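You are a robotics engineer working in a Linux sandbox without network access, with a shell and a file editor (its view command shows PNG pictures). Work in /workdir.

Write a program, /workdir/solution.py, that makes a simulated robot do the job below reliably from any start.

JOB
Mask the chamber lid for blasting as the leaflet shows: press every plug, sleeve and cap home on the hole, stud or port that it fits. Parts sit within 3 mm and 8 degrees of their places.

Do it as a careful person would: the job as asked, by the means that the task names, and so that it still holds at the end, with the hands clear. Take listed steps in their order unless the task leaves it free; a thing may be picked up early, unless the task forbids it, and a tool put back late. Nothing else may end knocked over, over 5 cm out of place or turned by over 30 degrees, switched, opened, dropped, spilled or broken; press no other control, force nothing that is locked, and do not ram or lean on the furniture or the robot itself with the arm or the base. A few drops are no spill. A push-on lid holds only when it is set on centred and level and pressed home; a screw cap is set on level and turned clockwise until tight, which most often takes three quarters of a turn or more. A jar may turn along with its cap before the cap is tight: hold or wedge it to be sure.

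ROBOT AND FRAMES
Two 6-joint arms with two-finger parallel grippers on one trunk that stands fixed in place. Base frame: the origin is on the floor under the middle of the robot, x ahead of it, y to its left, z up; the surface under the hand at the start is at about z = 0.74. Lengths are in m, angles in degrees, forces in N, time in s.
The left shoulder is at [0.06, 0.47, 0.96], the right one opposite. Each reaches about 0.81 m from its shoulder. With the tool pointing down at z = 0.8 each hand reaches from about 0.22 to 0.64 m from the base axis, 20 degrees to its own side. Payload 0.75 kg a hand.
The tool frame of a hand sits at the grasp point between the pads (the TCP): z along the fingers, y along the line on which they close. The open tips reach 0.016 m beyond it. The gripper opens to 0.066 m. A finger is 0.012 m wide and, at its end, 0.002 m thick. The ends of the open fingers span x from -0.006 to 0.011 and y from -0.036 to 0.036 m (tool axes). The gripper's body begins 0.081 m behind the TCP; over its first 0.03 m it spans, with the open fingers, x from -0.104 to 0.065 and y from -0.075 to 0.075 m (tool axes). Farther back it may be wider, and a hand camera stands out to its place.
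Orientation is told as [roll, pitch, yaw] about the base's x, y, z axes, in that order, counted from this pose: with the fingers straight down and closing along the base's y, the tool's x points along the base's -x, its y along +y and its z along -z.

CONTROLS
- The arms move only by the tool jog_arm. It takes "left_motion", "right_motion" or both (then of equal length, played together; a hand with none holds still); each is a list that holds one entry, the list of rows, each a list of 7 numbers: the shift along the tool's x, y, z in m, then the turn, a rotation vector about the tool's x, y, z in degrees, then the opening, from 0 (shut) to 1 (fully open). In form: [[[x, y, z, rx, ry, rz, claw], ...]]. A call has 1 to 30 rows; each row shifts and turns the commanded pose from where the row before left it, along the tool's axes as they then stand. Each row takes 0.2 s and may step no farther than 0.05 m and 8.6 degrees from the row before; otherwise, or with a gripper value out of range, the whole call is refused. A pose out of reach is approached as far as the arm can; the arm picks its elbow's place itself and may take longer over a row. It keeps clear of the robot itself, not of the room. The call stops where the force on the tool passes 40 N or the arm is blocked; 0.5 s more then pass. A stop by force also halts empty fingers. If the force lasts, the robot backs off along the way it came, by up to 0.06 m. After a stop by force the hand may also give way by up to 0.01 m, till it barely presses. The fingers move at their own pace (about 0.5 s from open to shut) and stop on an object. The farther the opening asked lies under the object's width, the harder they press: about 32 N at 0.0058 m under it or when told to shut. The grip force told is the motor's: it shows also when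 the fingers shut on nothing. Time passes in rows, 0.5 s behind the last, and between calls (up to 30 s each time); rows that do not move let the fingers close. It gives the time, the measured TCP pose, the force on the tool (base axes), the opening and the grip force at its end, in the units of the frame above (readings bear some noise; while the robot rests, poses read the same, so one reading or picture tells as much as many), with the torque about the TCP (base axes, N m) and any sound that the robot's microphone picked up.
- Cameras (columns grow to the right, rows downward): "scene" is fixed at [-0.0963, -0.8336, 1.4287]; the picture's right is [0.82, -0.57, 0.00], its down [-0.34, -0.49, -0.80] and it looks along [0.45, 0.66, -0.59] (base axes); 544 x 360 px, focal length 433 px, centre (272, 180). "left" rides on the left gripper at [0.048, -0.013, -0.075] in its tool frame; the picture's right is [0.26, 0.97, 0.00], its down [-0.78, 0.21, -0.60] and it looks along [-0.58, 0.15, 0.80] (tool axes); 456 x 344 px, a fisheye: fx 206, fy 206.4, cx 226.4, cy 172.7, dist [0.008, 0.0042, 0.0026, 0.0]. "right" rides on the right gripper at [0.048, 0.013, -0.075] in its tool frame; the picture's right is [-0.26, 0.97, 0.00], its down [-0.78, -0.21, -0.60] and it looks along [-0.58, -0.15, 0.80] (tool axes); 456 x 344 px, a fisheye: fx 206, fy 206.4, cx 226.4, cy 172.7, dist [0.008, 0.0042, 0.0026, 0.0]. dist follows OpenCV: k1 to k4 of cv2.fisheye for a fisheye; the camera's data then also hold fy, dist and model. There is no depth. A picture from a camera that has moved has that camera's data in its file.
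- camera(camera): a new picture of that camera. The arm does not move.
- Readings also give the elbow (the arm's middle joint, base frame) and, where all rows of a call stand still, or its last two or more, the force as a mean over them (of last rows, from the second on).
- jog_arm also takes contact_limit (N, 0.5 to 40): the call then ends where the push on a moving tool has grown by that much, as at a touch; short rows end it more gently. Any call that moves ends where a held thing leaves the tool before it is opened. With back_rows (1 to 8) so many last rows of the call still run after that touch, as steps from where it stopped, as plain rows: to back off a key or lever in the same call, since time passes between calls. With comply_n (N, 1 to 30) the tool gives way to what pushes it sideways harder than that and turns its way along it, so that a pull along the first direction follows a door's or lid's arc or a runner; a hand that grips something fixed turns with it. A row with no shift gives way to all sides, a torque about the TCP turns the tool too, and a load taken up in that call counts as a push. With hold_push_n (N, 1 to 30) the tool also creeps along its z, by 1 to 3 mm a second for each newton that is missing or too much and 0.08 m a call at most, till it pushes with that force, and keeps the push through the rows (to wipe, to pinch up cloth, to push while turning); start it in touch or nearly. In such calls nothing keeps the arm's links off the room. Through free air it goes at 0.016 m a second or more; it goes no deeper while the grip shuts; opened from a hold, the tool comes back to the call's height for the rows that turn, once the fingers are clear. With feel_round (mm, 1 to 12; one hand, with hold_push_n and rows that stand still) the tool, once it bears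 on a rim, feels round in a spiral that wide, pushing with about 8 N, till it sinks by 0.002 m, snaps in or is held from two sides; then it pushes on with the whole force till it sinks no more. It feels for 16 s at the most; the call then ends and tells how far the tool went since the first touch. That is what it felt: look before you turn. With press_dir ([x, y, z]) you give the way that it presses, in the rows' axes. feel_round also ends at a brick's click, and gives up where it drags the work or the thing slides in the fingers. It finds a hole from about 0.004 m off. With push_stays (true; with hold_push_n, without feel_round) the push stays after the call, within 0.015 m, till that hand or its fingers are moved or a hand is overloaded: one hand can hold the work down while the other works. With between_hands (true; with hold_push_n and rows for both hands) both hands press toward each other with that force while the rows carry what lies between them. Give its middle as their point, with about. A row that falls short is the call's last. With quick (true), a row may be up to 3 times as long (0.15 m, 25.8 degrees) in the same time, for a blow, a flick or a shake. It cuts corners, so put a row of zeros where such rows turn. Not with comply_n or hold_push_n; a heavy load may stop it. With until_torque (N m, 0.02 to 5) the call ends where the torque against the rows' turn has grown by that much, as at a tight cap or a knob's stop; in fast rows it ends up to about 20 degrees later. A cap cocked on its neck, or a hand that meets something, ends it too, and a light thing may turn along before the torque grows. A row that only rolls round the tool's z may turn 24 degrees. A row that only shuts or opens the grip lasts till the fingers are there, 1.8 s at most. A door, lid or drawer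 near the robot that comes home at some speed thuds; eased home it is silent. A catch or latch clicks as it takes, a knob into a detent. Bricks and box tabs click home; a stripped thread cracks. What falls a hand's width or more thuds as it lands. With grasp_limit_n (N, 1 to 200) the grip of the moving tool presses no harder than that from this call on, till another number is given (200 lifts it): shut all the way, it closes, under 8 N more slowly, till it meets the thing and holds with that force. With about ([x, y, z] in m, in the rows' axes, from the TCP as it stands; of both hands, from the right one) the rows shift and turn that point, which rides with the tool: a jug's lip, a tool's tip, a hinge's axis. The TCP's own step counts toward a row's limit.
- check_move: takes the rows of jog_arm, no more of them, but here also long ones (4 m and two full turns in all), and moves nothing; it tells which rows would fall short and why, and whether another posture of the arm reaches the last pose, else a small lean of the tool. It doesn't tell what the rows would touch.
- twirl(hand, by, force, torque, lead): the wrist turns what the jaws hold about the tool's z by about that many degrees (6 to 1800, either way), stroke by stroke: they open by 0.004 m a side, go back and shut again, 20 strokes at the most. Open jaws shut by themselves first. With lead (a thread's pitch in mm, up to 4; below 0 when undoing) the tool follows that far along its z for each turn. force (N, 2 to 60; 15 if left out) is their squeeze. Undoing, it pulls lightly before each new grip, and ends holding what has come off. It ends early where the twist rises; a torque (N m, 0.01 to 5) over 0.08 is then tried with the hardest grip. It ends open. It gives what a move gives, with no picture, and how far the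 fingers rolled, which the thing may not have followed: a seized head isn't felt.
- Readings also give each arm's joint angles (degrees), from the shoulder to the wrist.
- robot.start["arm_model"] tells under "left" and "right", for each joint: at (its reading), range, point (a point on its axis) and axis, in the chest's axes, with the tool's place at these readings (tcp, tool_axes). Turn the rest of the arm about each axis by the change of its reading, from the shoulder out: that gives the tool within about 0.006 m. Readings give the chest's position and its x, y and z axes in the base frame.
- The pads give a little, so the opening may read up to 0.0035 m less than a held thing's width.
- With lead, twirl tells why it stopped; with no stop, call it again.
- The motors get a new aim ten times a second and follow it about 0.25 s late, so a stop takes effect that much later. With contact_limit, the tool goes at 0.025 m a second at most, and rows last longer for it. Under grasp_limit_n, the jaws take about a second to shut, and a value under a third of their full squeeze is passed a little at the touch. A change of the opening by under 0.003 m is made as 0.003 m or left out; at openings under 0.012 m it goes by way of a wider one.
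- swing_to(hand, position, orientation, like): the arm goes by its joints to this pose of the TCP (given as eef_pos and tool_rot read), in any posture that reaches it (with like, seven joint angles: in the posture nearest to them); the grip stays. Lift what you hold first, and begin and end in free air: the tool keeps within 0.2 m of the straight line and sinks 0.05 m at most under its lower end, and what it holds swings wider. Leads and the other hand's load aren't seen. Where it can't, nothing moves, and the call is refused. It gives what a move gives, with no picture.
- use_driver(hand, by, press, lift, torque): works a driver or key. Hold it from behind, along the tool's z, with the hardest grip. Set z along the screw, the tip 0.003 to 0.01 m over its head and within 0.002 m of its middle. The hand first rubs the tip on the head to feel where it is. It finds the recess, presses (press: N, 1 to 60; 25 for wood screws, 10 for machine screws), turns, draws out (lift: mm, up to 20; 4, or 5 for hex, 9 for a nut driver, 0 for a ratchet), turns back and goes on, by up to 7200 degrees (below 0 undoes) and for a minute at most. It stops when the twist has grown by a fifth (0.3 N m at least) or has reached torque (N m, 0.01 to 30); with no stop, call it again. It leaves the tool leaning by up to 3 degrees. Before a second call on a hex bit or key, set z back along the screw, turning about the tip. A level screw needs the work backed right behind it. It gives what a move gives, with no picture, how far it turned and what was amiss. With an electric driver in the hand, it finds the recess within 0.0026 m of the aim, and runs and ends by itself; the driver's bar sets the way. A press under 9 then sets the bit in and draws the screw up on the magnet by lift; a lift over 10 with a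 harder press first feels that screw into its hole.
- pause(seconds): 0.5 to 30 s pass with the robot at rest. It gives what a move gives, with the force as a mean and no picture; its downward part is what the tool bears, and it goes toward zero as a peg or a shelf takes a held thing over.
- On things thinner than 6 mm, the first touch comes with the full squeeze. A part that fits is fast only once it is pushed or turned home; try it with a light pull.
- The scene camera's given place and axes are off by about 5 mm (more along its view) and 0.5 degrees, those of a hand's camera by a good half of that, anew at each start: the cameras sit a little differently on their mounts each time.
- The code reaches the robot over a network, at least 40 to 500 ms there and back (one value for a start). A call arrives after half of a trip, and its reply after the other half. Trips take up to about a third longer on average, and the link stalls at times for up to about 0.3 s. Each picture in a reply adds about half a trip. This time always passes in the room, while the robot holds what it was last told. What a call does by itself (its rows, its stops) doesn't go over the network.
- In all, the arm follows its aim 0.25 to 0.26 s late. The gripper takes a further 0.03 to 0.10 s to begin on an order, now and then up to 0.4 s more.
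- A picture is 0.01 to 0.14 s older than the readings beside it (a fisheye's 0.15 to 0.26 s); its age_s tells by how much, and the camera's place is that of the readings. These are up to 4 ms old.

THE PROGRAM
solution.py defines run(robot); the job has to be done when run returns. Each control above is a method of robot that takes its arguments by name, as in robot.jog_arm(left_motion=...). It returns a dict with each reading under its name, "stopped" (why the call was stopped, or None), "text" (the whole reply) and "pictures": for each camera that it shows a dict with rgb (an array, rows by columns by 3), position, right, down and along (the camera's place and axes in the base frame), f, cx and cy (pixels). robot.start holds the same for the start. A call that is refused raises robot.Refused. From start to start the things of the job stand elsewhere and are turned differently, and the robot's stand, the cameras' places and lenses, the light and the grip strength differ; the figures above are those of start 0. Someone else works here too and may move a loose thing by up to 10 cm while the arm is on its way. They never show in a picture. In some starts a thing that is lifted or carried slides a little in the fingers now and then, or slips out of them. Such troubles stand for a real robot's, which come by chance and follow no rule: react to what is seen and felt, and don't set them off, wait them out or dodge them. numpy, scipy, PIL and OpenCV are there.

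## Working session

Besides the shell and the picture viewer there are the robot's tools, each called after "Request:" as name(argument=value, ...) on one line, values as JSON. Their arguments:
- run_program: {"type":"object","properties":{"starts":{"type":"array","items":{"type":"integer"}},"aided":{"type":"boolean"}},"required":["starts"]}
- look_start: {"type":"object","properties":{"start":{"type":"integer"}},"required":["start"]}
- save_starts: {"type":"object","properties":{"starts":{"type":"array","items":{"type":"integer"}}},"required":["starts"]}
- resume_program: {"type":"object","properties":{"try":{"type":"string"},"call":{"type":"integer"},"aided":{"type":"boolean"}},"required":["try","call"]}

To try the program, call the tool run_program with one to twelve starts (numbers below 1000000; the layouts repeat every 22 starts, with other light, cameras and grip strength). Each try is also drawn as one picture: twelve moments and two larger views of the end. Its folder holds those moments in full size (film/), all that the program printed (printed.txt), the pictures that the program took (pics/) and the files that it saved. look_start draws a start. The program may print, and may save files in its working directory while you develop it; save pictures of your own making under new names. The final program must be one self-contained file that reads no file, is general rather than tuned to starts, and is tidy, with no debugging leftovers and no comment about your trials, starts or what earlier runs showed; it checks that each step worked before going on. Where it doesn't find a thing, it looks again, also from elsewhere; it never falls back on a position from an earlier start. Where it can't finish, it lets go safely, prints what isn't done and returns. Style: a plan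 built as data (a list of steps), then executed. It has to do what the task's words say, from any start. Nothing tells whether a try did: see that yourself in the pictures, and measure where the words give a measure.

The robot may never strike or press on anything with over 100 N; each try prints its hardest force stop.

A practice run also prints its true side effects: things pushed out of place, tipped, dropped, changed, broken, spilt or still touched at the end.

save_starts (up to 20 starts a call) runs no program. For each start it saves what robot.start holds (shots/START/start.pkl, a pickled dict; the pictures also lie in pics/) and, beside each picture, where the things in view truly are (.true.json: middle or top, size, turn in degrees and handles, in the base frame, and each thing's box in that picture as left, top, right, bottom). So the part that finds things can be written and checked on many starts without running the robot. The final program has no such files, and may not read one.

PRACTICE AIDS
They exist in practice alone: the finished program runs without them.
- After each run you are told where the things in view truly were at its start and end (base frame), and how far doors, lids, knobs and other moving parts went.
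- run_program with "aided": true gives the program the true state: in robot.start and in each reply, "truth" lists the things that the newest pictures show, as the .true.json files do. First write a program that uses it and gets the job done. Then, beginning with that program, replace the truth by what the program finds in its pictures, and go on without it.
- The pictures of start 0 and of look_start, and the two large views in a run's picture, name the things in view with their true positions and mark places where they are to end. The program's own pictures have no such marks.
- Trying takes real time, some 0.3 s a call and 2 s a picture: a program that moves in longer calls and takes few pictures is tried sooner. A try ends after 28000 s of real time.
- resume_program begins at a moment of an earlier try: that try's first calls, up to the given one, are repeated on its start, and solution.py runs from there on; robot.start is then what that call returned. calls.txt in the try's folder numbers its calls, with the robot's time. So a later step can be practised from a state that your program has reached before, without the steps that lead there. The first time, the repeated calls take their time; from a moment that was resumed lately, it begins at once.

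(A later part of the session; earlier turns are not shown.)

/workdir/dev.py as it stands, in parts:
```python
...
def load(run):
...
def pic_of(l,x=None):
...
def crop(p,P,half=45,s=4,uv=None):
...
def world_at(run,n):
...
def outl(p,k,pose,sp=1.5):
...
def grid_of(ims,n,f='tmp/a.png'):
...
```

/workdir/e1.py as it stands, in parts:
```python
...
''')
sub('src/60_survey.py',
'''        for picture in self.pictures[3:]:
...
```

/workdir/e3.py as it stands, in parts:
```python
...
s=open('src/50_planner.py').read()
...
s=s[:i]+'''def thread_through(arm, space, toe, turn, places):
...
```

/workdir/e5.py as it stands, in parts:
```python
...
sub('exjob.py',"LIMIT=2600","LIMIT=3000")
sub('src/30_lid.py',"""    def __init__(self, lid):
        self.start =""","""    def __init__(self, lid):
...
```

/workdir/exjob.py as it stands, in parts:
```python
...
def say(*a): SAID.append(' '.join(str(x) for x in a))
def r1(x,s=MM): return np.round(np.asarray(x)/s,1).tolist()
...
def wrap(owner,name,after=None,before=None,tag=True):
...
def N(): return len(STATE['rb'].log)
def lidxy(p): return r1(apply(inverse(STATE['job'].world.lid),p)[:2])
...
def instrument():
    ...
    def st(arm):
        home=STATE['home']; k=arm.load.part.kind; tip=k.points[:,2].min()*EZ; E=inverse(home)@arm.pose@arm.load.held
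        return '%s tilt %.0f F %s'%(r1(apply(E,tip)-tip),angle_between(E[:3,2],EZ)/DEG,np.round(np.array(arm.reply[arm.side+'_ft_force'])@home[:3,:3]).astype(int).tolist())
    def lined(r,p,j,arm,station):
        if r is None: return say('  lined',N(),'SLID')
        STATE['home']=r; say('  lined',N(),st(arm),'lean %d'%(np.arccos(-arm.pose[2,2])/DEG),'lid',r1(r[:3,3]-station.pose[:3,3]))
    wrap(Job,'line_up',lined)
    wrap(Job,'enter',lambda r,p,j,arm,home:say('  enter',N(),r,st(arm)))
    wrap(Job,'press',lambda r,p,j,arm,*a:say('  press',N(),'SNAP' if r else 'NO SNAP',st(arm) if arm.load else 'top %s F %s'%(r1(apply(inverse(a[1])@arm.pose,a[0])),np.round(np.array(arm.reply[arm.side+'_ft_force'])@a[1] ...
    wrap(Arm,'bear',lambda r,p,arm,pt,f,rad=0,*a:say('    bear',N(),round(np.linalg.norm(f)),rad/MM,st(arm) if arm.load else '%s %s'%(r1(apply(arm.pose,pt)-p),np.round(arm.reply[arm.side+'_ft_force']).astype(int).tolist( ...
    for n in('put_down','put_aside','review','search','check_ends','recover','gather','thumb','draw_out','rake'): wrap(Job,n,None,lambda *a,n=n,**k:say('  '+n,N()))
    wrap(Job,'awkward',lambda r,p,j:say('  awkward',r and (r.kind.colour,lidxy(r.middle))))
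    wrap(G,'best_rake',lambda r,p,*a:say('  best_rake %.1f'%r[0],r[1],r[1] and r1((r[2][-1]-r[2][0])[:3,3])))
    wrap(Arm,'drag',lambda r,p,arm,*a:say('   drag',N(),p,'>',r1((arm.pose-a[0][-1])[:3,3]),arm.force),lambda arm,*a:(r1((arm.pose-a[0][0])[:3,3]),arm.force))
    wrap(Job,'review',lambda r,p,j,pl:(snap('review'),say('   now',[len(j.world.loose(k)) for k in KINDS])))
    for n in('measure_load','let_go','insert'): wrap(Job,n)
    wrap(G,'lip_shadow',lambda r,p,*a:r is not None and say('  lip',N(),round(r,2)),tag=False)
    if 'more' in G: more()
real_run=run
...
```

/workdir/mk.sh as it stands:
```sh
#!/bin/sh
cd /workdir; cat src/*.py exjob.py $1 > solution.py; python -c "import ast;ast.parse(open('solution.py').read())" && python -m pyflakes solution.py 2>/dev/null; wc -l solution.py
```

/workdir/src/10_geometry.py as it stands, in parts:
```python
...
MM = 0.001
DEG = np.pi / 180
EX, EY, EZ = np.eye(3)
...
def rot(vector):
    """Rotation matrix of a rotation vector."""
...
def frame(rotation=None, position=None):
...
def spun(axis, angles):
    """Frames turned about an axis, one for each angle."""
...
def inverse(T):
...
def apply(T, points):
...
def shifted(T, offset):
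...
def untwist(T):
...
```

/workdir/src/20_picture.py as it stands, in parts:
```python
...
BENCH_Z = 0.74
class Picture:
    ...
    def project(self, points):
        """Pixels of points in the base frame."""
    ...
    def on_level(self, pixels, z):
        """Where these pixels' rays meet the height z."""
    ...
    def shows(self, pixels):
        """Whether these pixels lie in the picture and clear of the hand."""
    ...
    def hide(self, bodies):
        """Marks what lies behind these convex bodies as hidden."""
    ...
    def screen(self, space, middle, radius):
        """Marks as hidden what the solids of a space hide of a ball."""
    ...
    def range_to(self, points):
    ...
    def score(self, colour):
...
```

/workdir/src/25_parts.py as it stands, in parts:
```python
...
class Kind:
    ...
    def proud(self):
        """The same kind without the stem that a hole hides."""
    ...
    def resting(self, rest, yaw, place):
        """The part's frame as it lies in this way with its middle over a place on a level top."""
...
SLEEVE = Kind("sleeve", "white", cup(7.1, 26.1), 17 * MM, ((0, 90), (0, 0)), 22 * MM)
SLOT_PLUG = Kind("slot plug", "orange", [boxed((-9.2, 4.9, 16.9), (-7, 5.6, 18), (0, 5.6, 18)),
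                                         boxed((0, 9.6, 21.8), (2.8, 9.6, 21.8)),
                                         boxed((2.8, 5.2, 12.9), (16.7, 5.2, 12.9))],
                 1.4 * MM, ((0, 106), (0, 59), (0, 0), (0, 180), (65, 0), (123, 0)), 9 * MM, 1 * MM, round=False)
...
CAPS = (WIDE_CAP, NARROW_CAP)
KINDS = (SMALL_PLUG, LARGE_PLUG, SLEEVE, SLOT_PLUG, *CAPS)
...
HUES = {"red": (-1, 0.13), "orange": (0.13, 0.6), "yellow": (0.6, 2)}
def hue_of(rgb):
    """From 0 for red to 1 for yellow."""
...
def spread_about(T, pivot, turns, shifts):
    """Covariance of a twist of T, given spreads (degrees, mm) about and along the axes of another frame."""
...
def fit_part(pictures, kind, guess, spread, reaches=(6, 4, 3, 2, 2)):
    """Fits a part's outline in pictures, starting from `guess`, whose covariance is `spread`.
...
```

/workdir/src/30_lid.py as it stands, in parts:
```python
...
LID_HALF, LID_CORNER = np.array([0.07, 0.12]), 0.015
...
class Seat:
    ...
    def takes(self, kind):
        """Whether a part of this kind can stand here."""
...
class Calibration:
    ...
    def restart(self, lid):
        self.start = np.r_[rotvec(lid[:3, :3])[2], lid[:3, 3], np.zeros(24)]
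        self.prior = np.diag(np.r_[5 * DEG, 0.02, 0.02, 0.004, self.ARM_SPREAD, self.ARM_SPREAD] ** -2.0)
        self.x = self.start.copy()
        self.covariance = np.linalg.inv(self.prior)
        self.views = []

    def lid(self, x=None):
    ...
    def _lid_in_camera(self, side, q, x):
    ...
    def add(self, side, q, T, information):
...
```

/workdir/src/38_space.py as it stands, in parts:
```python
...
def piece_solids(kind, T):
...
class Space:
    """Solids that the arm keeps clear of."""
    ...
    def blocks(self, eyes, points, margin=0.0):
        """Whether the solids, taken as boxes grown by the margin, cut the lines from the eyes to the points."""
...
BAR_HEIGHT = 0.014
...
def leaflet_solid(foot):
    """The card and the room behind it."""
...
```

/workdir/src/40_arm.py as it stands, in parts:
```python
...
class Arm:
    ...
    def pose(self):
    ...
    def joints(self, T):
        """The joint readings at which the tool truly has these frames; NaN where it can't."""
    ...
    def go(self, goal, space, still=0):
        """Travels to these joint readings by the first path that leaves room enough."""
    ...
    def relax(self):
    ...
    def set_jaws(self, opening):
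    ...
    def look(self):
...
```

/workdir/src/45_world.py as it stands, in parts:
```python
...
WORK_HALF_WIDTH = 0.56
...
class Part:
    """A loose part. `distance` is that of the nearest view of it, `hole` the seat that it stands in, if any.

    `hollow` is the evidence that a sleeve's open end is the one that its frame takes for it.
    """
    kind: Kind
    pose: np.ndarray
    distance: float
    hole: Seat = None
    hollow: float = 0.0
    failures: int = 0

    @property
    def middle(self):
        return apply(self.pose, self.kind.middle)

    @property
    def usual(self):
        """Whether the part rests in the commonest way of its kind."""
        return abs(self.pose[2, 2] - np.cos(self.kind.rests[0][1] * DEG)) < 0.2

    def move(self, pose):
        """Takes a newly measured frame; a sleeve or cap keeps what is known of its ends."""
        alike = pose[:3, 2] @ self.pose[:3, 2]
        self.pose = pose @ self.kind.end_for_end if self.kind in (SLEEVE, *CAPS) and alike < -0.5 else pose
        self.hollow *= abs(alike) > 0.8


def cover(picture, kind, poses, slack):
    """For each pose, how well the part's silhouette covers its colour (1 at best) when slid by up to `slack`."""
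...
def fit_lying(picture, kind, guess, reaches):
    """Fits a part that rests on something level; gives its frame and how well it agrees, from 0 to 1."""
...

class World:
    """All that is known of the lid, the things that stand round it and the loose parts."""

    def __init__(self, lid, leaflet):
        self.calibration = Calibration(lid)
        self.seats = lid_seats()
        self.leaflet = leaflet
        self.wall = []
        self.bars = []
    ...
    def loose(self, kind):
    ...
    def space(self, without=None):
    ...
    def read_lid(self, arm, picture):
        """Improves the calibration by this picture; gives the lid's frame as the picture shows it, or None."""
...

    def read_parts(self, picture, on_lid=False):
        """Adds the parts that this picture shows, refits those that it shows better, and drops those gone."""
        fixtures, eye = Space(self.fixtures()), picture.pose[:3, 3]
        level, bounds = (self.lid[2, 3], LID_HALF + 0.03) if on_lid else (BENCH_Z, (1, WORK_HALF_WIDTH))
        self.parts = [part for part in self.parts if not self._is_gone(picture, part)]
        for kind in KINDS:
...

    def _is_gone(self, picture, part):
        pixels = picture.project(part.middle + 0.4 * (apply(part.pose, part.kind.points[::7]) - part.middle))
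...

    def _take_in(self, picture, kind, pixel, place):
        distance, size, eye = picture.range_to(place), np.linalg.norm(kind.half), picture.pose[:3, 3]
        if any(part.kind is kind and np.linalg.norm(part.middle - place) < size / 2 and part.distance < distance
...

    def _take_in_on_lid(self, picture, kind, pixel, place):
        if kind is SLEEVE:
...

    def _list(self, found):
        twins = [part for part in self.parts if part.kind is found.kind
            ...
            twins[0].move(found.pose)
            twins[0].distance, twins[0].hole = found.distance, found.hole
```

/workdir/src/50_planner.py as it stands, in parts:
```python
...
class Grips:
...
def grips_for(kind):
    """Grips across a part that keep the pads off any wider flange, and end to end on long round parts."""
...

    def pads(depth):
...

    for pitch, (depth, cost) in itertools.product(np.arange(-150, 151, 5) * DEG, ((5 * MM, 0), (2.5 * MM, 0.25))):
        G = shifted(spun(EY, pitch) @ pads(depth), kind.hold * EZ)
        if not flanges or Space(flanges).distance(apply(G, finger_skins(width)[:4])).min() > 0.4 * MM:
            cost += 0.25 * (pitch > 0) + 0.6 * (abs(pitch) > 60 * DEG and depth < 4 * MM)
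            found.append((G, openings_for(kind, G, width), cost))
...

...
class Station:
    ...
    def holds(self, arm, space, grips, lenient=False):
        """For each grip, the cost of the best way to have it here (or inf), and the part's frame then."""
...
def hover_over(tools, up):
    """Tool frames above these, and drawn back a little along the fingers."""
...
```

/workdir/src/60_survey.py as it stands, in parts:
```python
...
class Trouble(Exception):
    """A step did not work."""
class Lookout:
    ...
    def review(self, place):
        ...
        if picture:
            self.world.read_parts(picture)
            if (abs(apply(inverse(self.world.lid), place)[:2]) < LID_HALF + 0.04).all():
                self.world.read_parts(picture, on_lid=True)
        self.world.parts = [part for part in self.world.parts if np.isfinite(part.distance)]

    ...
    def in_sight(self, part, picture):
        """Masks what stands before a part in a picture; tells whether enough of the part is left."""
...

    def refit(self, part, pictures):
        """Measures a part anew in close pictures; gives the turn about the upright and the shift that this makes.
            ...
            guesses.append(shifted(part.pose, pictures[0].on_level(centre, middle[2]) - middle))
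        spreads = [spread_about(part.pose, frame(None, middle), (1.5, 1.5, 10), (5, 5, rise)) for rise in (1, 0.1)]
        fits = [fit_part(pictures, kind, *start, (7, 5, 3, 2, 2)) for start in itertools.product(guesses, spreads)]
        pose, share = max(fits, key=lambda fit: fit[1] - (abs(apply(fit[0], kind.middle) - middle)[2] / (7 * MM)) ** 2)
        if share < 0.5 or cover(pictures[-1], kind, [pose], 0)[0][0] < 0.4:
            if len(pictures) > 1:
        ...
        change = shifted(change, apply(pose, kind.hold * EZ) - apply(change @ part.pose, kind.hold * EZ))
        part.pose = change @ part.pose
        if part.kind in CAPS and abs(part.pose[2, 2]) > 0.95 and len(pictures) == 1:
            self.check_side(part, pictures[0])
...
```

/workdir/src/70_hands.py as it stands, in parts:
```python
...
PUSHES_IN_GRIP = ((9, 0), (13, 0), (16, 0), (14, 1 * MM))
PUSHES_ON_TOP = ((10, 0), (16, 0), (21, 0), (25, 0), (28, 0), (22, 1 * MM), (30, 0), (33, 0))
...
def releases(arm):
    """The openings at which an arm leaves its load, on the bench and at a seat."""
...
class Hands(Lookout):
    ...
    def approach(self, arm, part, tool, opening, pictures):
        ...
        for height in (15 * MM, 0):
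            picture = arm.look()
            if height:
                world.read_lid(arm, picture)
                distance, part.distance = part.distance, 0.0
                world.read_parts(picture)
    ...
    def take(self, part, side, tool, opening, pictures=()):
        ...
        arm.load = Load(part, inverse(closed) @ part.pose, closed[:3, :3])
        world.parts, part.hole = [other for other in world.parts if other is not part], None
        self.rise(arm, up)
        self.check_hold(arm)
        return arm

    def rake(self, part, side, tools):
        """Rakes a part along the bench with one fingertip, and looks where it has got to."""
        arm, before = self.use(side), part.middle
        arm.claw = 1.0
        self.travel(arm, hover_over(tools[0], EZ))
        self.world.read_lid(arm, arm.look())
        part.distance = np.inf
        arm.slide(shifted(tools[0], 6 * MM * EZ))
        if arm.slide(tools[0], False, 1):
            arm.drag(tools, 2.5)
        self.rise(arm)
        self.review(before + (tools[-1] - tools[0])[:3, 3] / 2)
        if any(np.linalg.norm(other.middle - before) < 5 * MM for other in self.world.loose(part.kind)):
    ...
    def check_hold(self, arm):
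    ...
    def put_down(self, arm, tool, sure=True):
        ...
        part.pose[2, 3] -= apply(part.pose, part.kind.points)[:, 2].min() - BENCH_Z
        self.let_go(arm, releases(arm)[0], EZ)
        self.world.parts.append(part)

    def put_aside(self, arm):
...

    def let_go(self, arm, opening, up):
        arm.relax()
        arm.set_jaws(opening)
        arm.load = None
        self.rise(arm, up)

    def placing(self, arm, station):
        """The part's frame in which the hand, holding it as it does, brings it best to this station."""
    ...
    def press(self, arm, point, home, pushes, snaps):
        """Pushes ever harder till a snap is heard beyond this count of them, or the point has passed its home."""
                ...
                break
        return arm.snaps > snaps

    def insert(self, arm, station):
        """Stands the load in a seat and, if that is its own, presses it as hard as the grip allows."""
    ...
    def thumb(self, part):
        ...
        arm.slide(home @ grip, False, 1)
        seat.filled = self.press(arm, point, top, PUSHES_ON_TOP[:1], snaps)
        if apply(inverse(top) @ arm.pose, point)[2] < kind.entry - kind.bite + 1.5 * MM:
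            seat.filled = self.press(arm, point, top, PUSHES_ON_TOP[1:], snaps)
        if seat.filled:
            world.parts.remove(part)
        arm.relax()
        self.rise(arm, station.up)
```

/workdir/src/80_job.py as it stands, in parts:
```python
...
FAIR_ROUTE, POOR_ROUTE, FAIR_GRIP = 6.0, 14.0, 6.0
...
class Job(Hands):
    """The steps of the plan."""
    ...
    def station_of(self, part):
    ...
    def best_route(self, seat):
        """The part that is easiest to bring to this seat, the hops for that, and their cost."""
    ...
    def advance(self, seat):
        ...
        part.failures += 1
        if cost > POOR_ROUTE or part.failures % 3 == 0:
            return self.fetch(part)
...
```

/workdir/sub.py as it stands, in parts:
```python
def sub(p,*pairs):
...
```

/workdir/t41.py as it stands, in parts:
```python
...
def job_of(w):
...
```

View /workdir/tmp/a.png

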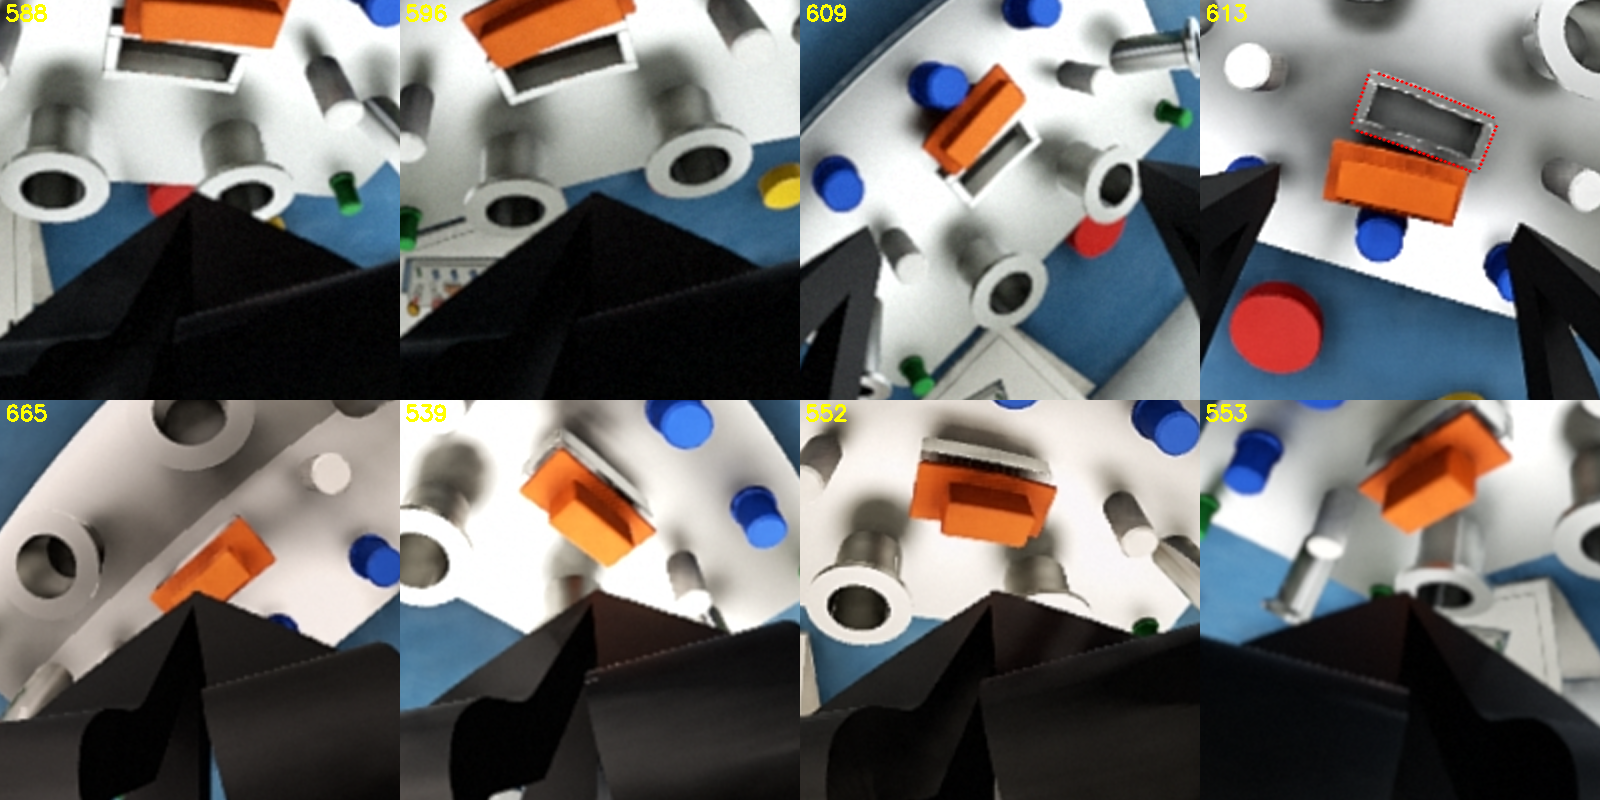

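```bash
cd /workdir
cat > t42.py <<'EOF'
from t41 import *
for run,n,name in (('028_start240',620,'right upright port'),('028_start240',659,'right upright port'),('028_start240',677,'right upright port'),('028_start240',787,'right slanted port'),('028_start220',603,'slot'),('028_start238',224,'front left corner hole'),('028_start238',287,'front right corner hole')):
    w=world_at('runs/'+run,n); j=job_of(w); seat=next(s for s in w.seats if s.name==name)
    for p in w.loose(seat.kind):
        st=j.station_of(p)
        print(run,n,p.kind.colour,np.round(p.middle,3),'zaxis',np.round(p.pose[:3,2],2),'low %.1f'%((apply(p.pose,p.kind.points)[:,2].min()-BENCH_Z)/MM),[round(float(st.holds(a,w.space(p),grips_for(p.kind))[0].min()),1) for a in j.arms.values()],'lidz',round(w.lid[2,3],4))
    p,r,c=j.best_route(seat); print('   ',c)
EOF
python t42.py
```

```text
028_start240 620 red [0.391 0.004 0.743] zaxis [-0.  0.  1.] low -4.2 [inf, inf] lidz 0.7726
    inf
028_start240 659 red [0.39  0.134 0.742] zaxis [ 0. -0.  1.] low -4.7 [inf, inf] lidz 0.7726
    inf
028_start240 677 red [0.391 0.133 0.743] zaxis [ 0.01 -0.    1.  ] low -4.1 [0.9, inf] lidz 0.7726
    8.213581867463901
028_start240 787 yellow [0.543 0.323 0.743] zaxis [0.01 0.   1.  ] low -4.3 [inf, inf] lidz 0.7726
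    inf
028_start220 603 orange [ 0.305 -0.387  0.748] zaxis [ 0.22  0.93 -0.3 ] low -1.4 [inf, inf] lidz 0.7745
    inf
028_start238 224 green [0.618 0.104 0.747] zaxis [ 0.85  0.51 -0.1 ] low -0.6 [inf, inf] lidz 0.7757
028_start238 224 green [0.645 0.183 0.747] zaxis [ 0.77 -0.63 -0.1 ] low -0.5 [inf, inf] lidz 0.7757
    inf
028_start238 287 green [0.645 0.183 0.747] zaxis [ 0.77 -0.63 -0.1 ] low -0.5 [inf, inf] lidz 0.7757
    inf
```

```bash
cd /workdir && cat > t43.py <<'EOF'
from dev import *
for run in sorted(glob.glob('runs/02[678]_start*/worlds.pkl')):
    W=pickle.load(open(run,'rb'))
    if W: print(run[5:17],np.round(W[0]['x'][1:4],4),'offs',np.round(W[-1]['x'][4:10]/DEG,1),np.round(W[-1]['x'][16:22]/DEG,1), 'mount z',np.round(W[-1]['x'][[15,27]]/MM,1))
class A: pass
for run in ('runs/028_start240','runs/028_start220','runs/028_start230'):
    L=[l for l in load(run) if l['kind']=='cam' and l['tag']=='survey']
    for sz in (0.004,0.0002):
        lid=frame(rot(L[0]['x'][0]*EZ),L[0]['x'][1:4]); w=World(lid,np.eye(4)); c=w.calibration; c.prior[3,3]=sz**-2; c.covariance=np.linalg.inv(c.prior)
        for l in L:
            a=A(); a.side=l['h']; a.q=l['q'][l['h']]; w.read_lid(a,pic_of(l,c.x))
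        chi=0
        for side,q,T,wt in c.views:
            m=untwist(inverse(c._lid_in_camera(side,q,c.x))@T); chi+=m@wt@m
        print(run,sz,len(c.views),'z %.4f +- %.4f'%(c.x[3],c.covariance[3,3]**.5),'chi %.1f'%chi,np.round(c.x[1:3],4))
EOF
python t43.py; grep -n "BENCH_Z\|BENCH\b" src/*.py | cut -c1-170
```

```text
026_start110 [ 0.4438 -0.1344  0.7749] offs [ 0.1 -0.1  0.5  1.8  1.7 -1.2] [ 2.6  0.5 -0.5 -4.7 -0.8 -0.6] mount z [4.2 2. ]
026_start113 [ 0.4489 -0.1839  0.7749] offs [ 0.8 -0.1  0.2  0.4  1.5 -1.4] [-0.5 -0.  -0.1  3.4 -1.8  2.2] mount z [-0.3  0.5]
027_start133 [ 0.552  -0.036   0.7745] offs [-1.2  0.2  0.   4.3 -1.8 -0.4] [-1.4 -0.2  0.1  4.5 -1.9  1.3] mount z [-0.  -1.9]
027_start134 [ 0.4408 -0.0357  0.7762] offs [-0.8 -0.1  0.4  3.4  1.3 -0.8] [ 1.8 -0.2  0.3 -3.3 -0.8 -4.4] mount z [-2.9  1.8]
027_start136 [0.4965 0.2557 0.777 ] offs [-0.3  0.3 -0.8 -0.9 -0.  -0.5] [-0.9 -0.2 -0.3  1.1  1.9  1.2] mount z [ 1.4 -0.8]
027_start142 [ 0.4988 -0.0418  0.7759] offs [-1.3  0.4 -0.5  2.8 -1.7 -1.2] [ 0.5  0.3 -0.4 -1.9 -0.7  2. ] mount z [0.8 0.2]
027_start143 [0.4997 0.0596 0.7761] offs [-1.6  0.2 -0.1  3.9 -2.   1. ] [ 0.5  0.1 -0.1 -1.5 -1.3  1.4] mount z [3.9 0.9]
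027_start146 [0.4487 0.0087 0.7755] offs [ 0.3 -0.   0.  -1.3 -1.3  0.7] [-0.7  0.1 -0.3  1.2  0.1  4.1] mount z [2.5 1.9]
027_start150 [ 0.5011 -0.0456  0.7754] offs [-0.   0.1 -0.2 -1.5 -2.8  0.8] [-0.6  0.1 -0.3 -0.1  0.2  0.3] mount z [ 3.8 -1.7]
027_start151 [0.4979 0.0076 0.7754] offs [ 2.5  0.1 -0.9 -6.6  1.6 -1.9] [ 0.1  0.1  0.1 -1.1 -0.6  4.5] mount z [ 1.2 -4.4]
028_start220 [ 0.4433 -0.1349  0.7745] offs [ 0.1 -0.   0.5  1.8  1.6 -1.6] [ 2.6  0.5 -0.5 -4.7 -0.8 -0.9] mount z [-1.1 -3.9]
028_start222 [ 0.4407 -0.036   0.7762] offs [-0.8 -0.1  0.4  3.4  1.3 -0.9] [ 1.8 -0.2  0.3 -3.2 -0.8 -4.4] mount z [ 3.2 -0.1]
028_start230 [ 0.4986 -0.0418  0.7768] offs [-1.3  0.3 -0.4  2.8 -1.7 -1.4] [ 0.5  0.1 -0.3 -1.9 -0.7  1.9] mount z [2.8 3.8]
028_start231 [0.4994 0.0592 0.7759] offs [-1.6  0.2 -0.2  3.9 -2.   0.8] [ 0.5  0.   0.1 -1.5 -1.4  1.5] mount z [ 1.7 -0.2]
028_start234 [0.4484 0.0081 0.7754] offs [ 0.3 -0.  -0.  -1.3 -1.3  0.4] [-0.7  0.1 -0.2  1.2  0.1  4.5] mount z [-3.  5.]
028_start238 [ 0.5009 -0.0452  0.7757] offs [-0.   0.1 -0.2 -1.6 -2.7  0.9] [-0.6  0.  -0.3 -0.1  0.2  0.3] mount z [-3.6  2.4]
028_start239 [0.4971 0.0078 0.7763] offs [ 2.5  0.  -0.9 -6.6  1.7 -1.9] [ 0.2 -0.1  0.2 -1.  -0.6  4.8] mount z [2.9 7.6]
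028_start240 [0.5615 0.013  0.7726] offs [ 1.1  0.4  0.  -1.4 -3.7  2.4] [-1.6  0.7 -1.2  4.5 -2.5  1.1] mount z [ 6.6 -3.3]
runs/028_start240 0.004 14 z 0.7734 +- 0.0010 chi 48.3 [0.561 0.013]
runs/028_start240 0.0002 14 z 0.7759 +- 0.0002 chi 52.4 [0.5609 0.0129]
runs/028_start220 0.004 18 z 0.7746 +- 0.0007 chi 41.4 [ 0.4443 -0.1359]
runs/028_start220 0.0002 18 z 0.7759 +- 0.0002 chi 41.7 [ 0.4441 -0.1358]
runs/028_start230 0.004 16 z 0.7767 +- 0.0009 chi 21.9 [ 0.4989 -0.0419]
runs/028_start230 0.0002 16 z 0.7760 +- 0.0002 chi 22.1 [ 0.499  -0.0418]
src/20_picture.py:13:BENCH_Z = 0.74
src/20_picture.py:132:    grid = np.stack([*np.meshgrid(*axes, indexing="ij"), np.full((len(axes[0]), len(axes[1])), BENCH_Z)], -1)
src/38_space.py:122:BENCH = post(np.eye(4), 2, 2, 0, BENCH_Z)
src/45_world.py:121:        return Space([BENCH, *self.things(without)])
src/45_world.py:152:        mat = (mosaic(pictures, grid + BENCH_Z * EZ) < -0.3).astype(np.uint8)
src/45_world.py:154:        self.mat = grid[mat > 0] + BENCH_Z * EZ
src/45_world.py:169:        level, bounds = (self.lid[2, 3], LID_HALF + 0.03) if on_lid else (BENCH_Z, (1, WORK_HALF_WIDTH))
src/45_world.py:200:        pose, quality = recognise(picture, kind, pixel, BENCH_Z)
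src/45_world.py:203:        ring = np.r_[middle[:2], BENCH_Z] + circle(size + 12 * MM, 24)
src/50_planner.py:223:    top = np.r_[part.middle[:2], BENCH_Z + 0.92 * tall]
src/70_hands.py:169:            behind = picture.on_level(picture.project(apply(arm.pose @ held, load.part.kind.middle)), BENCH_Z)
src/70_hands.py:208:        part.pose[2, 3] -= apply(part.pose, part.kind.points)[:, 2].min() - BENCH_Z
src/80_job.py:57:            bare_cost, bare_side, bare_tool, bare_opening = rough_grip(self.arms, Space([BENCH, *world.fixtures()]), part)
src/80_job.py:63:        if cost > FAIR_GRIP and part.middle[2] < BENCH_Z + 0.02 and (side is None or self.setbacks % 3 < 2):
src/80_job.py:109:                places.append(np.r_[arm.pose[:2, 3], BENCH_Z])
src/80_job.py:136:            space = Space([BENCH, *world.fixtures(), *lid_solids(world.lid, seats)])
```

```bash
cd /workdir && grep -E "slipped out|left the tool|thud|SLID" runs/02[4-8]_start*/say.txt | cut -c1-170; cat mkres.py; cat sub.py
```

```text
runs/024_start13/say.txt:   HEARD 1295 take heard: thud, thud
runs/024_start20/say.txt:   STOPPED 101 measure_load stopped in row 6 (left hand): the held thing left the tool; the commanded pose is now the measured one
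runs/024_start20/say.txt:   STOPPED 740 measure_load stopped in row 5 (left hand): the held thing left the tool; the commanded pose is now the measured one
runs/027_start133/say.txt:   STOPPED 521 take stopped in row 3 (right hand): the held thing left the tool; the commanded pose is now the measured one
runs/027_start134/say.txt:   STOPPED 243 line_up stopped in row 26 (left hand): the held thing left the tool; the commanded pose is now the measured one
runs/027_start134/say.txt:   STOPPED 773 take stopped in row 3 (right hand): the held thing left the tool; the commanded pose is now the measured one
runs/027_start136/say.txt:   STOPPED 667 line_up stopped in row 7 (left hand): the held thing left the tool; the commanded pose is now the measured one
runs/027_start142/say.txt:   STOPPED 125 line_up stopped in row 5 (right hand): the held thing left the tool; the commanded pose is now the measured one
runs/028_start220/say.txt:   STOPPED 90 enter stopped in row 18 (left hand): the held thing left the tool; the commanded pose is now the measured one
runs/028_start220/say.txt:  !! TROUBLE 91 insert a small plug slipped out
# mkres.py RUN N -> res.py with state at call N (old-style worlds.pkl + log)
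from dev import *
import base64
run,n=sys.argv[1],int(sys.argv[2]); L=load(run); W=[w for w in pickle.load(open(run+'/worlds.pkl','rb')) if w['n']<=n][-1]
W['x']=[c for c in L[:n] if c['kind']=='cam'][-1]['x']; hs=[c for c in L[:n] if 'held' in c]; W['held']=hs[-1]['held'] if hs else None
W['aim']={h:[c for c in L[:n] if c['kind']!='cam' and c['h']==h][-1]['aim'] for h in SIDES}
open('res.py','w').write('''
import base64
W=pickle.loads(base64.b64decode(%r))
def restore(robot):
    j=STATE['job']=Job.__new__(Job); j.robot=robot; j.chance=np.random.default_rng(0); j.pictures=[]
    w=j.world=World(np.eye(4),W['leaflet']); c=w.calibration; c.x=W['x'].copy(); c.start=c.x.copy(); c.prior*=400; c.covariance=np.linalg.inv(c.prior)
    w.wall,w.bars,w.mat=W['wall'],W['bars'],W['mat']; w.parts=[Part(next(k for k in KINDS if k.name==n),P,d) for n,P,d in W['parts']]
    for s,f in zip(w.seats,W['filled']): s.filled=f
    keep=Arm.reset_aim; Arm.reset_aim=lambda s:None
    j.arms=robot.arms={h:Arm(robot,h,c) for h in SIDES}; Arm.reset_aim=keep
    for h,a in j.arms.items(): a.aim=W['aim'][h]; a.claw=0.0 if robot.start[h+'_grasp_force']>10 else a.opening/FULL_OPENING
    return j
'''%base64.b64encode(pickle.dumps(W)).decode())
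def sub(p,*pairs):
    s=open(p).read()
    for a,b in zip(pairs[::2],pairs[1::2]):
        assert s.count(a)==1,(p,a,s.count(a)); s=s.replace(a,b)
    open(p,'w').write(s)
```

```bash
cd /workdir && cat > e6.py <<'EOF'
from sub import sub
sub('src/30_lid.py','0.02, 0.02, 0.004, self.ARM','0.02, 0.02, 0.4 * MM, self.ARM')
sub('src/50_planner.py','''        G = shifted(spun(EY, pitch) @ pads(depth), kind.hold * EZ)
        if not flanges''','''        if kind is SLOT_PLUG and abs(pitch) < 62 * DEG:
            depth /= 3.5  # Fingertips that reach farther past the flange would land on the slot's collar.
        G = shifted(spun(EY, pitch) @ pads(depth), kind.hold * EZ)
        if not flanges''',
'''abs(pitch) > 60 * DEG and''','''abs(pitch) > 62 * DEG and''',
'''    top = np.r_[part.middle[:2], BENCH_Z + 0.92 * tall]
''','''    foot = part.middle[2] + points[:, 2].min()
    top = np.r_[part.middle[:2], (foot if foot > BENCH_Z + 5 * MM else BENCH_Z) + 0.92 * tall]
''')
sub('src/70_hands.py','''        self.check_hold(arm)
        if seat.kind is kind:
            hold = kind.hold * EZ
            seat.filled = self.press(arm, apply(load.held, hold), home @ frame(None, hold), PUSHES_IN_GRIP, snaps)
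        if not seat.filled:
            load.part.pose, load.part.hole = home, seat
            self.world.parts.append(load.part)
        self.let_go(arm, releases(arm)[1], station.up)
''','''        self.check_hold(arm)
        if seat.kind is kind:
            hold = kind.hold * EZ
            self.press(arm, apply(load.held, hold), home @ frame(None, hold), PUSHES_IN_GRIP, snaps)
        load.part.pose, load.part.hole = home, seat
        self.let_go(arm, releases(arm)[1])
        self.leave_seat(arm, load.part, snaps)

    def leave_seat(self, arm, part, snaps):
        """Lifts the hand off a seat; its part is home if a snap has been heard beyond this count of them."""
        if arm.snaps > snaps and part.hole.kind is part.kind:
            part.hole.filled = True
            self.world.parts.remove(part)
        self.rise(arm, part.pose[:3, 2])
''',
'''        self.let_go(arm, releases(arm)[0], EZ)
        self.world.parts.append(part)
''','''        self.let_go(arm, releases(arm)[0])
        self.rise(arm)
''',
'''    def let_go(self, arm, opening, up):
        arm.relax()
        arm.set_jaws(opening)
        arm.load = None
        self.rise(arm, up)
''','''    def let_go(self, arm, opening):
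        arm.relax()
        arm.set_jaws(opening)
        self.world.parts.append(arm.load.part)
        arm.load = None
''',
'''        picture = arm.look()
        picture.hide([apply(part.pose, piece) for piece in kind.proud.pieces])
''','''        picture = arm.look()
        self.check_standing(part, picture)
        picture.hide([apply(part.pose, piece) for piece in kind.proud.pieces])
''',
'''        seat.filled = self.press(arm, point, top, PUSHES_ON_TOP[:1], snaps)
        if apply(inverse(top) @ arm.pose, point)[2] < kind.entry - kind.bite + 1.5 * MM:
            seat.filled = self.press(arm, point, top, PUSHES_ON_TOP[1:], snaps)
        if seat.filled:
            world.parts.remove(part)
        arm.relax()
        self.rise(arm, station.up)
''','''        self.press(arm, point, top, PUSHES_ON_TOP[:1], snaps)
        if apply(inverse(top) @ arm.pose, point)[2] < kind.entry - kind.bite + 1.5 * MM:
            self.press(arm, point, top, PUSHES_ON_TOP[1:], snaps)
        arm.relax()
        self.leave_seat(arm, part, snaps)
''',
'''                break
        return arm.snaps > snaps
''','''                break
''',
'''        world.parts, part.hole = [other for other in world.parts if other is not part], None
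''','''        world.parts = [other for other in world.parts if other is not part]
        part.hole, part.propped = None, False
''')
sub('src/70_hands.py','''        """Lifts the hand off a seat; its part is home if a snap has been heard beyond this count of them."""
        if arm.snaps > snaps and part.hole.kind is part.kind:
            part.hole.filled = True
            self.world.parts.remove(part)
        self.rise(arm, part.pose[:3, 2])
''','''        """Lifts the hand off a seat; its part is home if by then a snap has been heard beyond this count of them."""
        try:
            self.rise(arm, part.pose[:3, 2])
        finally:
            if arm.snaps > snaps and part.hole.kind is part.kind:
                part.hole.filled = True
                self.world.parts.remove(part)
''')
sub('src/60_survey.py','''    def refit(self, part, pictures):''','''    def check_standing(self, part, picture):
        """Makes sure that a part has not fallen off the seat that it was left on."""
        if part.kind is not SLEEVE and self.in_sight(part, picture):
            poses = [part.pose @ frame(None, height * MM * EZ) for height in (1, 4, 7)]
            if max(score for score, _ in cover(picture, part.kind.proud, poses, 1.5 * MM)) < 0.45:
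                part.distance, part.hole = np.inf, None
                raise Trouble(f"a {part.kind.name} does not stand on its seat")

    def refit(self, part, pictures):''',
'''        spreads = [spread_about(part.pose, frame(None, middle), (1.5, 1.5, 10), (5, 5, rise)) for rise in (1, 0.1)]
''','''        spreads = [spread_about(part.pose, frame(None, middle), (tilt, tilt, 10), (5, 5, rise))
                   for tilt, rise in ((1.5, 1), (8, 5) if part.propped else (1.5, 0.1))]
''',
'''        pose, share = max(fits, key=lambda fit: fit[1] - (abs(apply(fit[0], kind.middle) - middle)[2] / (7 * MM)) ** 2)
''','''        leeway = (30 if part.propped else 7) * MM
        pose, share = max(fits, key=lambda fit: fit[1] - ((apply(fit[0], kind.middle) - middle)[2] / leeway) ** 2)
''',
'''        part.pose = change @ part.pose
        if part.kind in CAPS and abs(part.pose[2, 2]) > 0.95 and len(pictures) == 1:''','''        part.pose = pose if part.propped else change @ part.pose
        if part.kind in CAPS and abs(part.pose[2, 2]) > 0.95 and len(pictures) == 1:''',
'''            self.world.read_parts(picture)
            if (abs(apply(inverse(self.world.lid), place)[:2]) < LID_HALF + 0.04).all():
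                self.world.read_parts(picture, on_lid=True)
''','''            self.world.read_parts(picture)
            self.world.read_strays(picture)
''',
'''            self.world.read_parts(picture)

    def check_ends''','''            self.world.read_parts(picture)
            self.world.read_strays(picture)

    def check_ends''')
EOF
python e6.py; sed -n 60,75p src/45_world.py
```

```text
            corners = (16 * (picture.project(apply(pose, piece)) - corner)).astype(np.int32)
            cv2.fillConvexPoly(mask, cv2.convexHull(corners), 1, shift=4)
        halo = cv2.dilate(mask, np.ones((3, 3)), iterations=int(4 * MM * scale) + 1).astype(np.float32)
        both, own, near = (cv2.matchTemplate(image.astype(np.float32), shape.astype(np.float32), cv2.TM_CCORR)
                           for image, shape in ((colour, mask), (seen, mask), (colour, halo)))
        scores = both / np.maximum(own + near - both, 0.4 * mask.sum() + 1)
        row, column = np.unravel_index(scores.argmax(), scores.shape)
        found.append((float(scores.max()), picture.project(middle) + (column - margin, row - margin)))
    return found


def fit_lying(picture, kind, guess, reaches):
    """Fits a part that rests on something level; gives its frame and how well it agrees, from 0 to 1."""
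    spread = spread_about(guess, frame(None, apply(guess, kind.middle)), (1, 1, 12), (6, 6, 1))
    pose, share = fit_part([picture], kind, guess, spread, reaches)
    return pose, min(share + 0.15, cover(picture, kind, [pose], 0)[0][0])
```

```bash
cd /workdir && cat > e7.py <<'EOF'
from sub import sub
import re
p='src/45_world.py'; s=open(p).read()
a=s.index('def fit_lying('); b=s.index('class World:')
s=s[:a]+'''def fit_lying(picture, kind, guess, propped=False):
    """Fits a part that rests on something level, or is propped up; gives its frame and how well it agrees (0 to 1)."""
    tilt, rise = (10, 6) if propped else (1, 1)
    spread = spread_about(guess, frame(None, apply(guess, kind.middle)), (tilt, tilt, 12), (6, 6, rise))
    pose, share = fit_part([picture], kind, guess, spread, (4, 3, 2, 2))
    return pose, min(share + 0.15, cover(picture, kind, [pose], 0)[0][0])


def recognise(picture, kind, pixel, level, propped=False):
    """Tries every way for a part to lie, or be propped up, at this pixel; gives the best frame and how well it agrees."""
    poses = []
    for rest in itertools.product((0,) if kind.round else (0, -30, 30), range(10, 180, 20)) if propped else kind.rests:
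        height = apply(kind.resting(rest, 0, np.zeros(3)), kind.middle)[2]
        place = picture.on_level(pixel, level + height) - height * EZ
        turns = (0,) if kind.round and rest[1] % 180 == 0 else range(0, 360, 15)
        poses += [kind.resting(rest, turn * DEG, place) for turn in turns]
    fits = []
    for (_, centre), pose in sorted(zip(cover(picture, kind, poses, 7 * MM), poses), key=lambda item: -item[0][0])[:3]:
        middle = apply(pose, kind.middle)
        fits.append(fit_lying(picture, kind, shifted(pose, picture.on_level(centre, middle[2]) - middle), propped))
    return max(fits, key=lambda item: item[1])


'''+s[b:]
a=s.index('    def read_parts('); b=s.index('    def _is_gone')
s=s[:a]+'''    def read_parts(self, picture):
        """Adds the parts that this picture shows on the mat, refits those that it shows better, and drops those gone."""
        fixtures = Space(self.fixtures())
        self.parts = [part for part in self.parts if not self._is_gone(picture, part)]
        for kind in KINDS:
            for pixel in self._patches(picture, kind, fixtures):
                self._take_in(picture, kind, pixel)

    def read_strays(self, picture):
        """Looks for missing parts also on and against the lid and the bars, in whatever way they may lie."""
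        for kind in KINDS:
            seats = [seat for seat in self.seats if seat.kind is kind]
            known = [self.lid @ seat.home for seat in seats if seat.filled]
            known += [part.pose for part in self.loose(kind) if np.isfinite(part.distance)]
            if len(known) < len(seats) and kind is not SLEEVE:
                solids = [solid for pose in known for solid in piece_solids(kind, pose)]
                for pixel in self._patches(picture, kind, Space([leaflet_solid(self.leaflet), *self.wall, *solids])):
                    self._take_in_stray(picture, kind, pixel)

    def _patches(self, picture, kind, ignored):
        """The middles of the patches that have the colour and about the size of this kind, apart from some solids."""
        pixels = np.argwhere((picture.score(kind.colour) > 0.5) & (picture.hidden == 0))[:, ::-1]
        places = picture.on_level(pixels, BENCH_Z + 6 * MM)
        near = (picture.range_to(places) < 0.42) & (abs(apply(inverse(self.lid), places)[:, 1]) < WORK_HALF_WIDTH)
        pixels = pixels[near][~ignored.blocks(picture.pose[:3, 3], places[near], 1.5 * MM)]
        mask = np.zeros_like(picture.hidden)
        mask[pixels[:, 1], pixels[:, 0]] = 1
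        count, labels, stats, centres = cv2.connectedComponentsWithStats(
            cv2.morphologyEx(mask, cv2.MORPH_OPEN, np.ones((3, 3))))
        areas = stats[:, cv2.CC_STAT_AREA] * (picture.range_to(picture.on_level(centres, BENCH_Z + 8 * MM))
                                              / picture.focal[0]) ** 2
        small, middling, large = np.sort(2 * kind.half)
        low, high = HUES.get(kind.colour, (-np.inf, np.inf))
        return [centres[k] for k in range(1, count) if 0.3 * small * middling < areas[k] < 2.6 * middling * large
                and low < np.percentile(hue_of(picture.smooth[labels == k]), 12) < high]

'''+s[b:]
a=s.index('    def _take_in_on_lid'); b=s.index('    def _list(')
s=s[:a]+'''    def _take_in_stray(self, picture, kind, pixel):
        fixtures, level, options = Space(self.fixtures()), BENCH_Z, []
        for top, half in [*((shifted(bar, BAR_HEIGHT * EZ), half) for bar, half in self.bars), (self.lid, LID_HALF)]:
            if (abs(apply(inverse(top), picture.on_level(pixel, top[2, 3] + 8 * MM))[:2]) < half + 3 * MM).all():
                level = top[2, 3]
        place = picture.on_level(pixel, level + 8 * MM)
        distance = picture.range_to(place)
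        picture.screen(fixtures, place, np.linalg.norm(kind.half))
        for seat in self.seats:
            pose = self.lid @ seat.home @ frame(None, 2 * MM * EZ)
            middle = apply(pose, kind.proud.middle)
            if seat.takes(kind) and not seat.filled and np.linalg.norm(picture.on_level(pixel, middle[2]) - middle) < 9 * MM:
                options.append((fit_lying(picture, kind.proud, pose)[1] + 0.1, Part(kind, pose, distance, seat)))
        for propped in (False, True):
            pose, quality = recognise(picture, kind, pixel, level, propped)
            points = apply(pose, kind.points)
            if -5 * MM < fixtures.distance(points).min() < 0.03 and picture.shows(picture.project(points)).mean() > 0.55:
                options.append((quality - 0.08 * propped, Part(kind, pose, distance + 0.1, propped=propped)))
        quality, found = max(options, key=lambda option: option[0], default=(0, None))
        if quality > 0.62:
            self._list(found)

'''+s[b:]
open(p,'w').write(s)
sub(p,'''    def _take_in(self, picture, kind, pixel, place):
''','''    def _take_in(self, picture, kind, pixel):
        place = picture.on_level(pixel, BENCH_Z + 8 * MM)
''','''            twins[0].distance, twins[0].hole = found.distance, found.hole''','''            twins[0].distance, twins[0].hole, twins[0].propped = found.distance, found.hole, found.propped''',
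'''    hole: Seat = None
''','''    hole: Seat = None
    propped: bool = False
''')
sub('src/80_job.py','if cost > POOR_ROUTE or part.failures % 3 == 0:','if cost > POOR_ROUTE or part.propped or part.failures % 3 == 0:',
'if cost > FAIR_GRIP and part.middle[2] < BENCH_Z + 0.02 and (side','if cost > FAIR_GRIP and not part.hole and (side')
sub('exjob.py',"""'SNAP' if r else 'NO SNAP'""","""'SNAP' if arm.snaps>a[-1] else 'NO SNAP'""",
"""    if 'more' in G: more()""","""    wrap(World,'_take_in_stray',lambda r,p,w,pic,k,px:say('  stray',N(),k.colour,np.round(px),[(lidxy(q.middle),r1(q.middle[2]-BENCH_Z),round(np.arccos(q.pose[2,2])/DEG),q.propped,q.hole and q.hole.name) for q in w.loose(k) if (q,q.distance) not in p]),lambda w,pic,k,px:[(q,q.distance) for q in w.loose(k)],tag=False)
    wrap(G,'cover',lambda r,p,*a:STATE['rb'].tag=='check_standing' and say('  standing',N(),[round(x[0],2) for x in r]),tag=False)
    wrap(Job,'check_standing')
    if 'more' in G: more()""")
EOF
python e7.py
cat > exdrop.py <<'EOF'

LIMIT=5200
def more():
    rng=np.random.default_rng(int(abs(STATE['rb'].start['left_eef_pos'][0])*1e4)); done=set(); inner=Job.line_up
    def line_up(j,arm,station):
        s=station.seat
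        if s.kind is station.kind and s.name not in done:
            done.add(s.name)
            if rng.random()<{'green':.25,'blue':.4,'white':1,'orange':1,'red':.6,'yellow':.6}[s.kind.colour]:
                tool=hover_over(j.placing(arm,station)@inverse(arm.load.held),station.up)
                for k in range(6):
                    T=shifted(tool,np.r_[rng.uniform(-.03,.01),rng.uniform(-.03,.03)-.2*s.home[1,3],.004])
                    if arm.go(arm.joints(T),j.world.space(),1): break
                say('  DROP',N(),s.kind.colour); arm.set_jaws(arm.opening+.008); arm.set_jaws(0); j.check_hold(arm)
        return inner(j,arm,station)
    Job.line_up=line_up
    inner2=Job.advance; lost={}
    def advance(j,seat):
        if lost.get(seat.name,0)>=2: return True
        try: return inner2(j,seat)
        except Trouble as e:
            if 'no loose' in str(e): lost[seat.name]=lost.get(seat.name,0)+1
            raise
    Job.advance=advance
EOF
./mk.sh exdrop.py
cat > t44.py <<'EOF'
from dev import *
for run,ns in (('runs/028_start234',(588,596,609,613)),):
  L=load(run); ims=[]
  for n in ns:
    w=world_at(run,607); w.parts=[p for p in w.parts if p.kind is not SLOT_PLUG]; p=pic_of(L[n-1]); t=time.time(); w.read_strays(p)
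    f=w.loose(SLOT_PLUG); print(n,[(np.round(apply(inverse(w.lid),q.middle)/MM),q.propped,q.hole,np.round(q.pose[:3,2],2)) for q in f],time.time()-t)
    ims.append(crop(p,apply(w.lid,[-.03,0,.012]),50,4,[outl(p,q.kind,q.pose) for q in f]))
grid_of(ims,4)
EOF
python t44.py; OMP_NUM_THREADS=1 OPENBLAS_NUM_THREADS=1 timeout 500 python t41.py 2>&1 | cut -c1-90
```

```text
2442 solution.py
588 [(array([-30.,   2.,  14.]), False, None, array([-0.01, -0.01, -1.  ]))] 2.2127151489257812
596 [(array([-30.,   3.,  14.]), False, None, array([-0.01,  0.  , -1.  ]))] 2.3009753227233887
609 [(array([-30.,   2.,  14.]), False, None, array([-0., -0., -1.]))] 1.7332446575164795
613 [(array([-29.,   3.,  15.]), False, None, array([-0.  ,  0.01, -1.  ]))] 2.075960397720337
0 orange inf [] | red inf []
1 orange 6.3 [r b-90 l17>bench59(l30 e107), r b-40 l19>seat(l40 e57)]
2 orange 5.7 [r b-100 l6>bench59(l41 e91), r b-30 l29>seat(l29 e76)]
3 orange 5.5 [r b-90 l15>bench59(l30 e106), r b-30 l29>seat(l29 e109)]
4 orange 7.0 [l b-115 l8>bench59(l55 e73), l b20 l39>seat(l19 e105)]
5 orange 5.5 [r b-85 l20>bench59(l25 e106), r b-30 l29>seat(l29 e92)]
6 orange 5.9 [r b90 l15>bench59(l30 e81), r b-35 l24>seat(l35 e70)]
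7 orange 7.3 [r b-85 l21>bench59(l25 e81), l b40 l19>seat(l40 e50)] | red 7.0 [r b0 l0>ben
8 orange 6.1 [r b100 l8>bench59(l41 e102), r b-35 l24>seat(l35 e70)]
9 orange 5.7 [r b-90 l16>bench59(l30 e108), r b-35 l24>seat(l35 e63)] | red inf []
10 orange 5.6 [r b-90 l16>bench59(l30 e99), r b-35 l24>seat(l35 e69)]
11 orange 5.6 [l b-90 l15>bench59(l30 e103), l b-35 l24>seat(l35 e74)]
12 orange 5.5 [r b-85 l21>bench59(l25 e104), r b-30 l29>seat(l29 e101)]
13 orange 6.3 [r b-85 l21>bench59(l25 e118), r b-40 l19>seat(l40 e55)]
14 orange 6.1 [r b-60 l46>bench59(l0 e78), l b-35 l24>seat(l35 e69)] | red inf []
15 orange 6.6 [r b-105 l1>bench59(l45 e105), l b-35 l24>seat(l35 e69)]
16 orange 5.5 [r b-80 l25>bench59(l21 e104), r b-20 l39>seat(l19 e101)]
17 orange 5.8 [r b90 l13>bench59(l30 e114), r b-35 l24>seat(l35 e93)]
18 orange 5.9 [r b90 l16>bench59(l30 e103), r b-35 l24>seat(l35 e70)] | yellow inf []
19 orange 5.7 [r b-80 l25>bench59(l21 e88), l b-35 l24>seat(l35 e58)]
20 orange 8.1 [r b-90 l15>bench59(l30 e83), l b45 l14>seat(l45 e50)] | red 8.7 [l b-15 l15
21 orange 5.6 [r b-85 l21>bench59(l25 e83), r b-30 l29>seat(l29 e100)]
```

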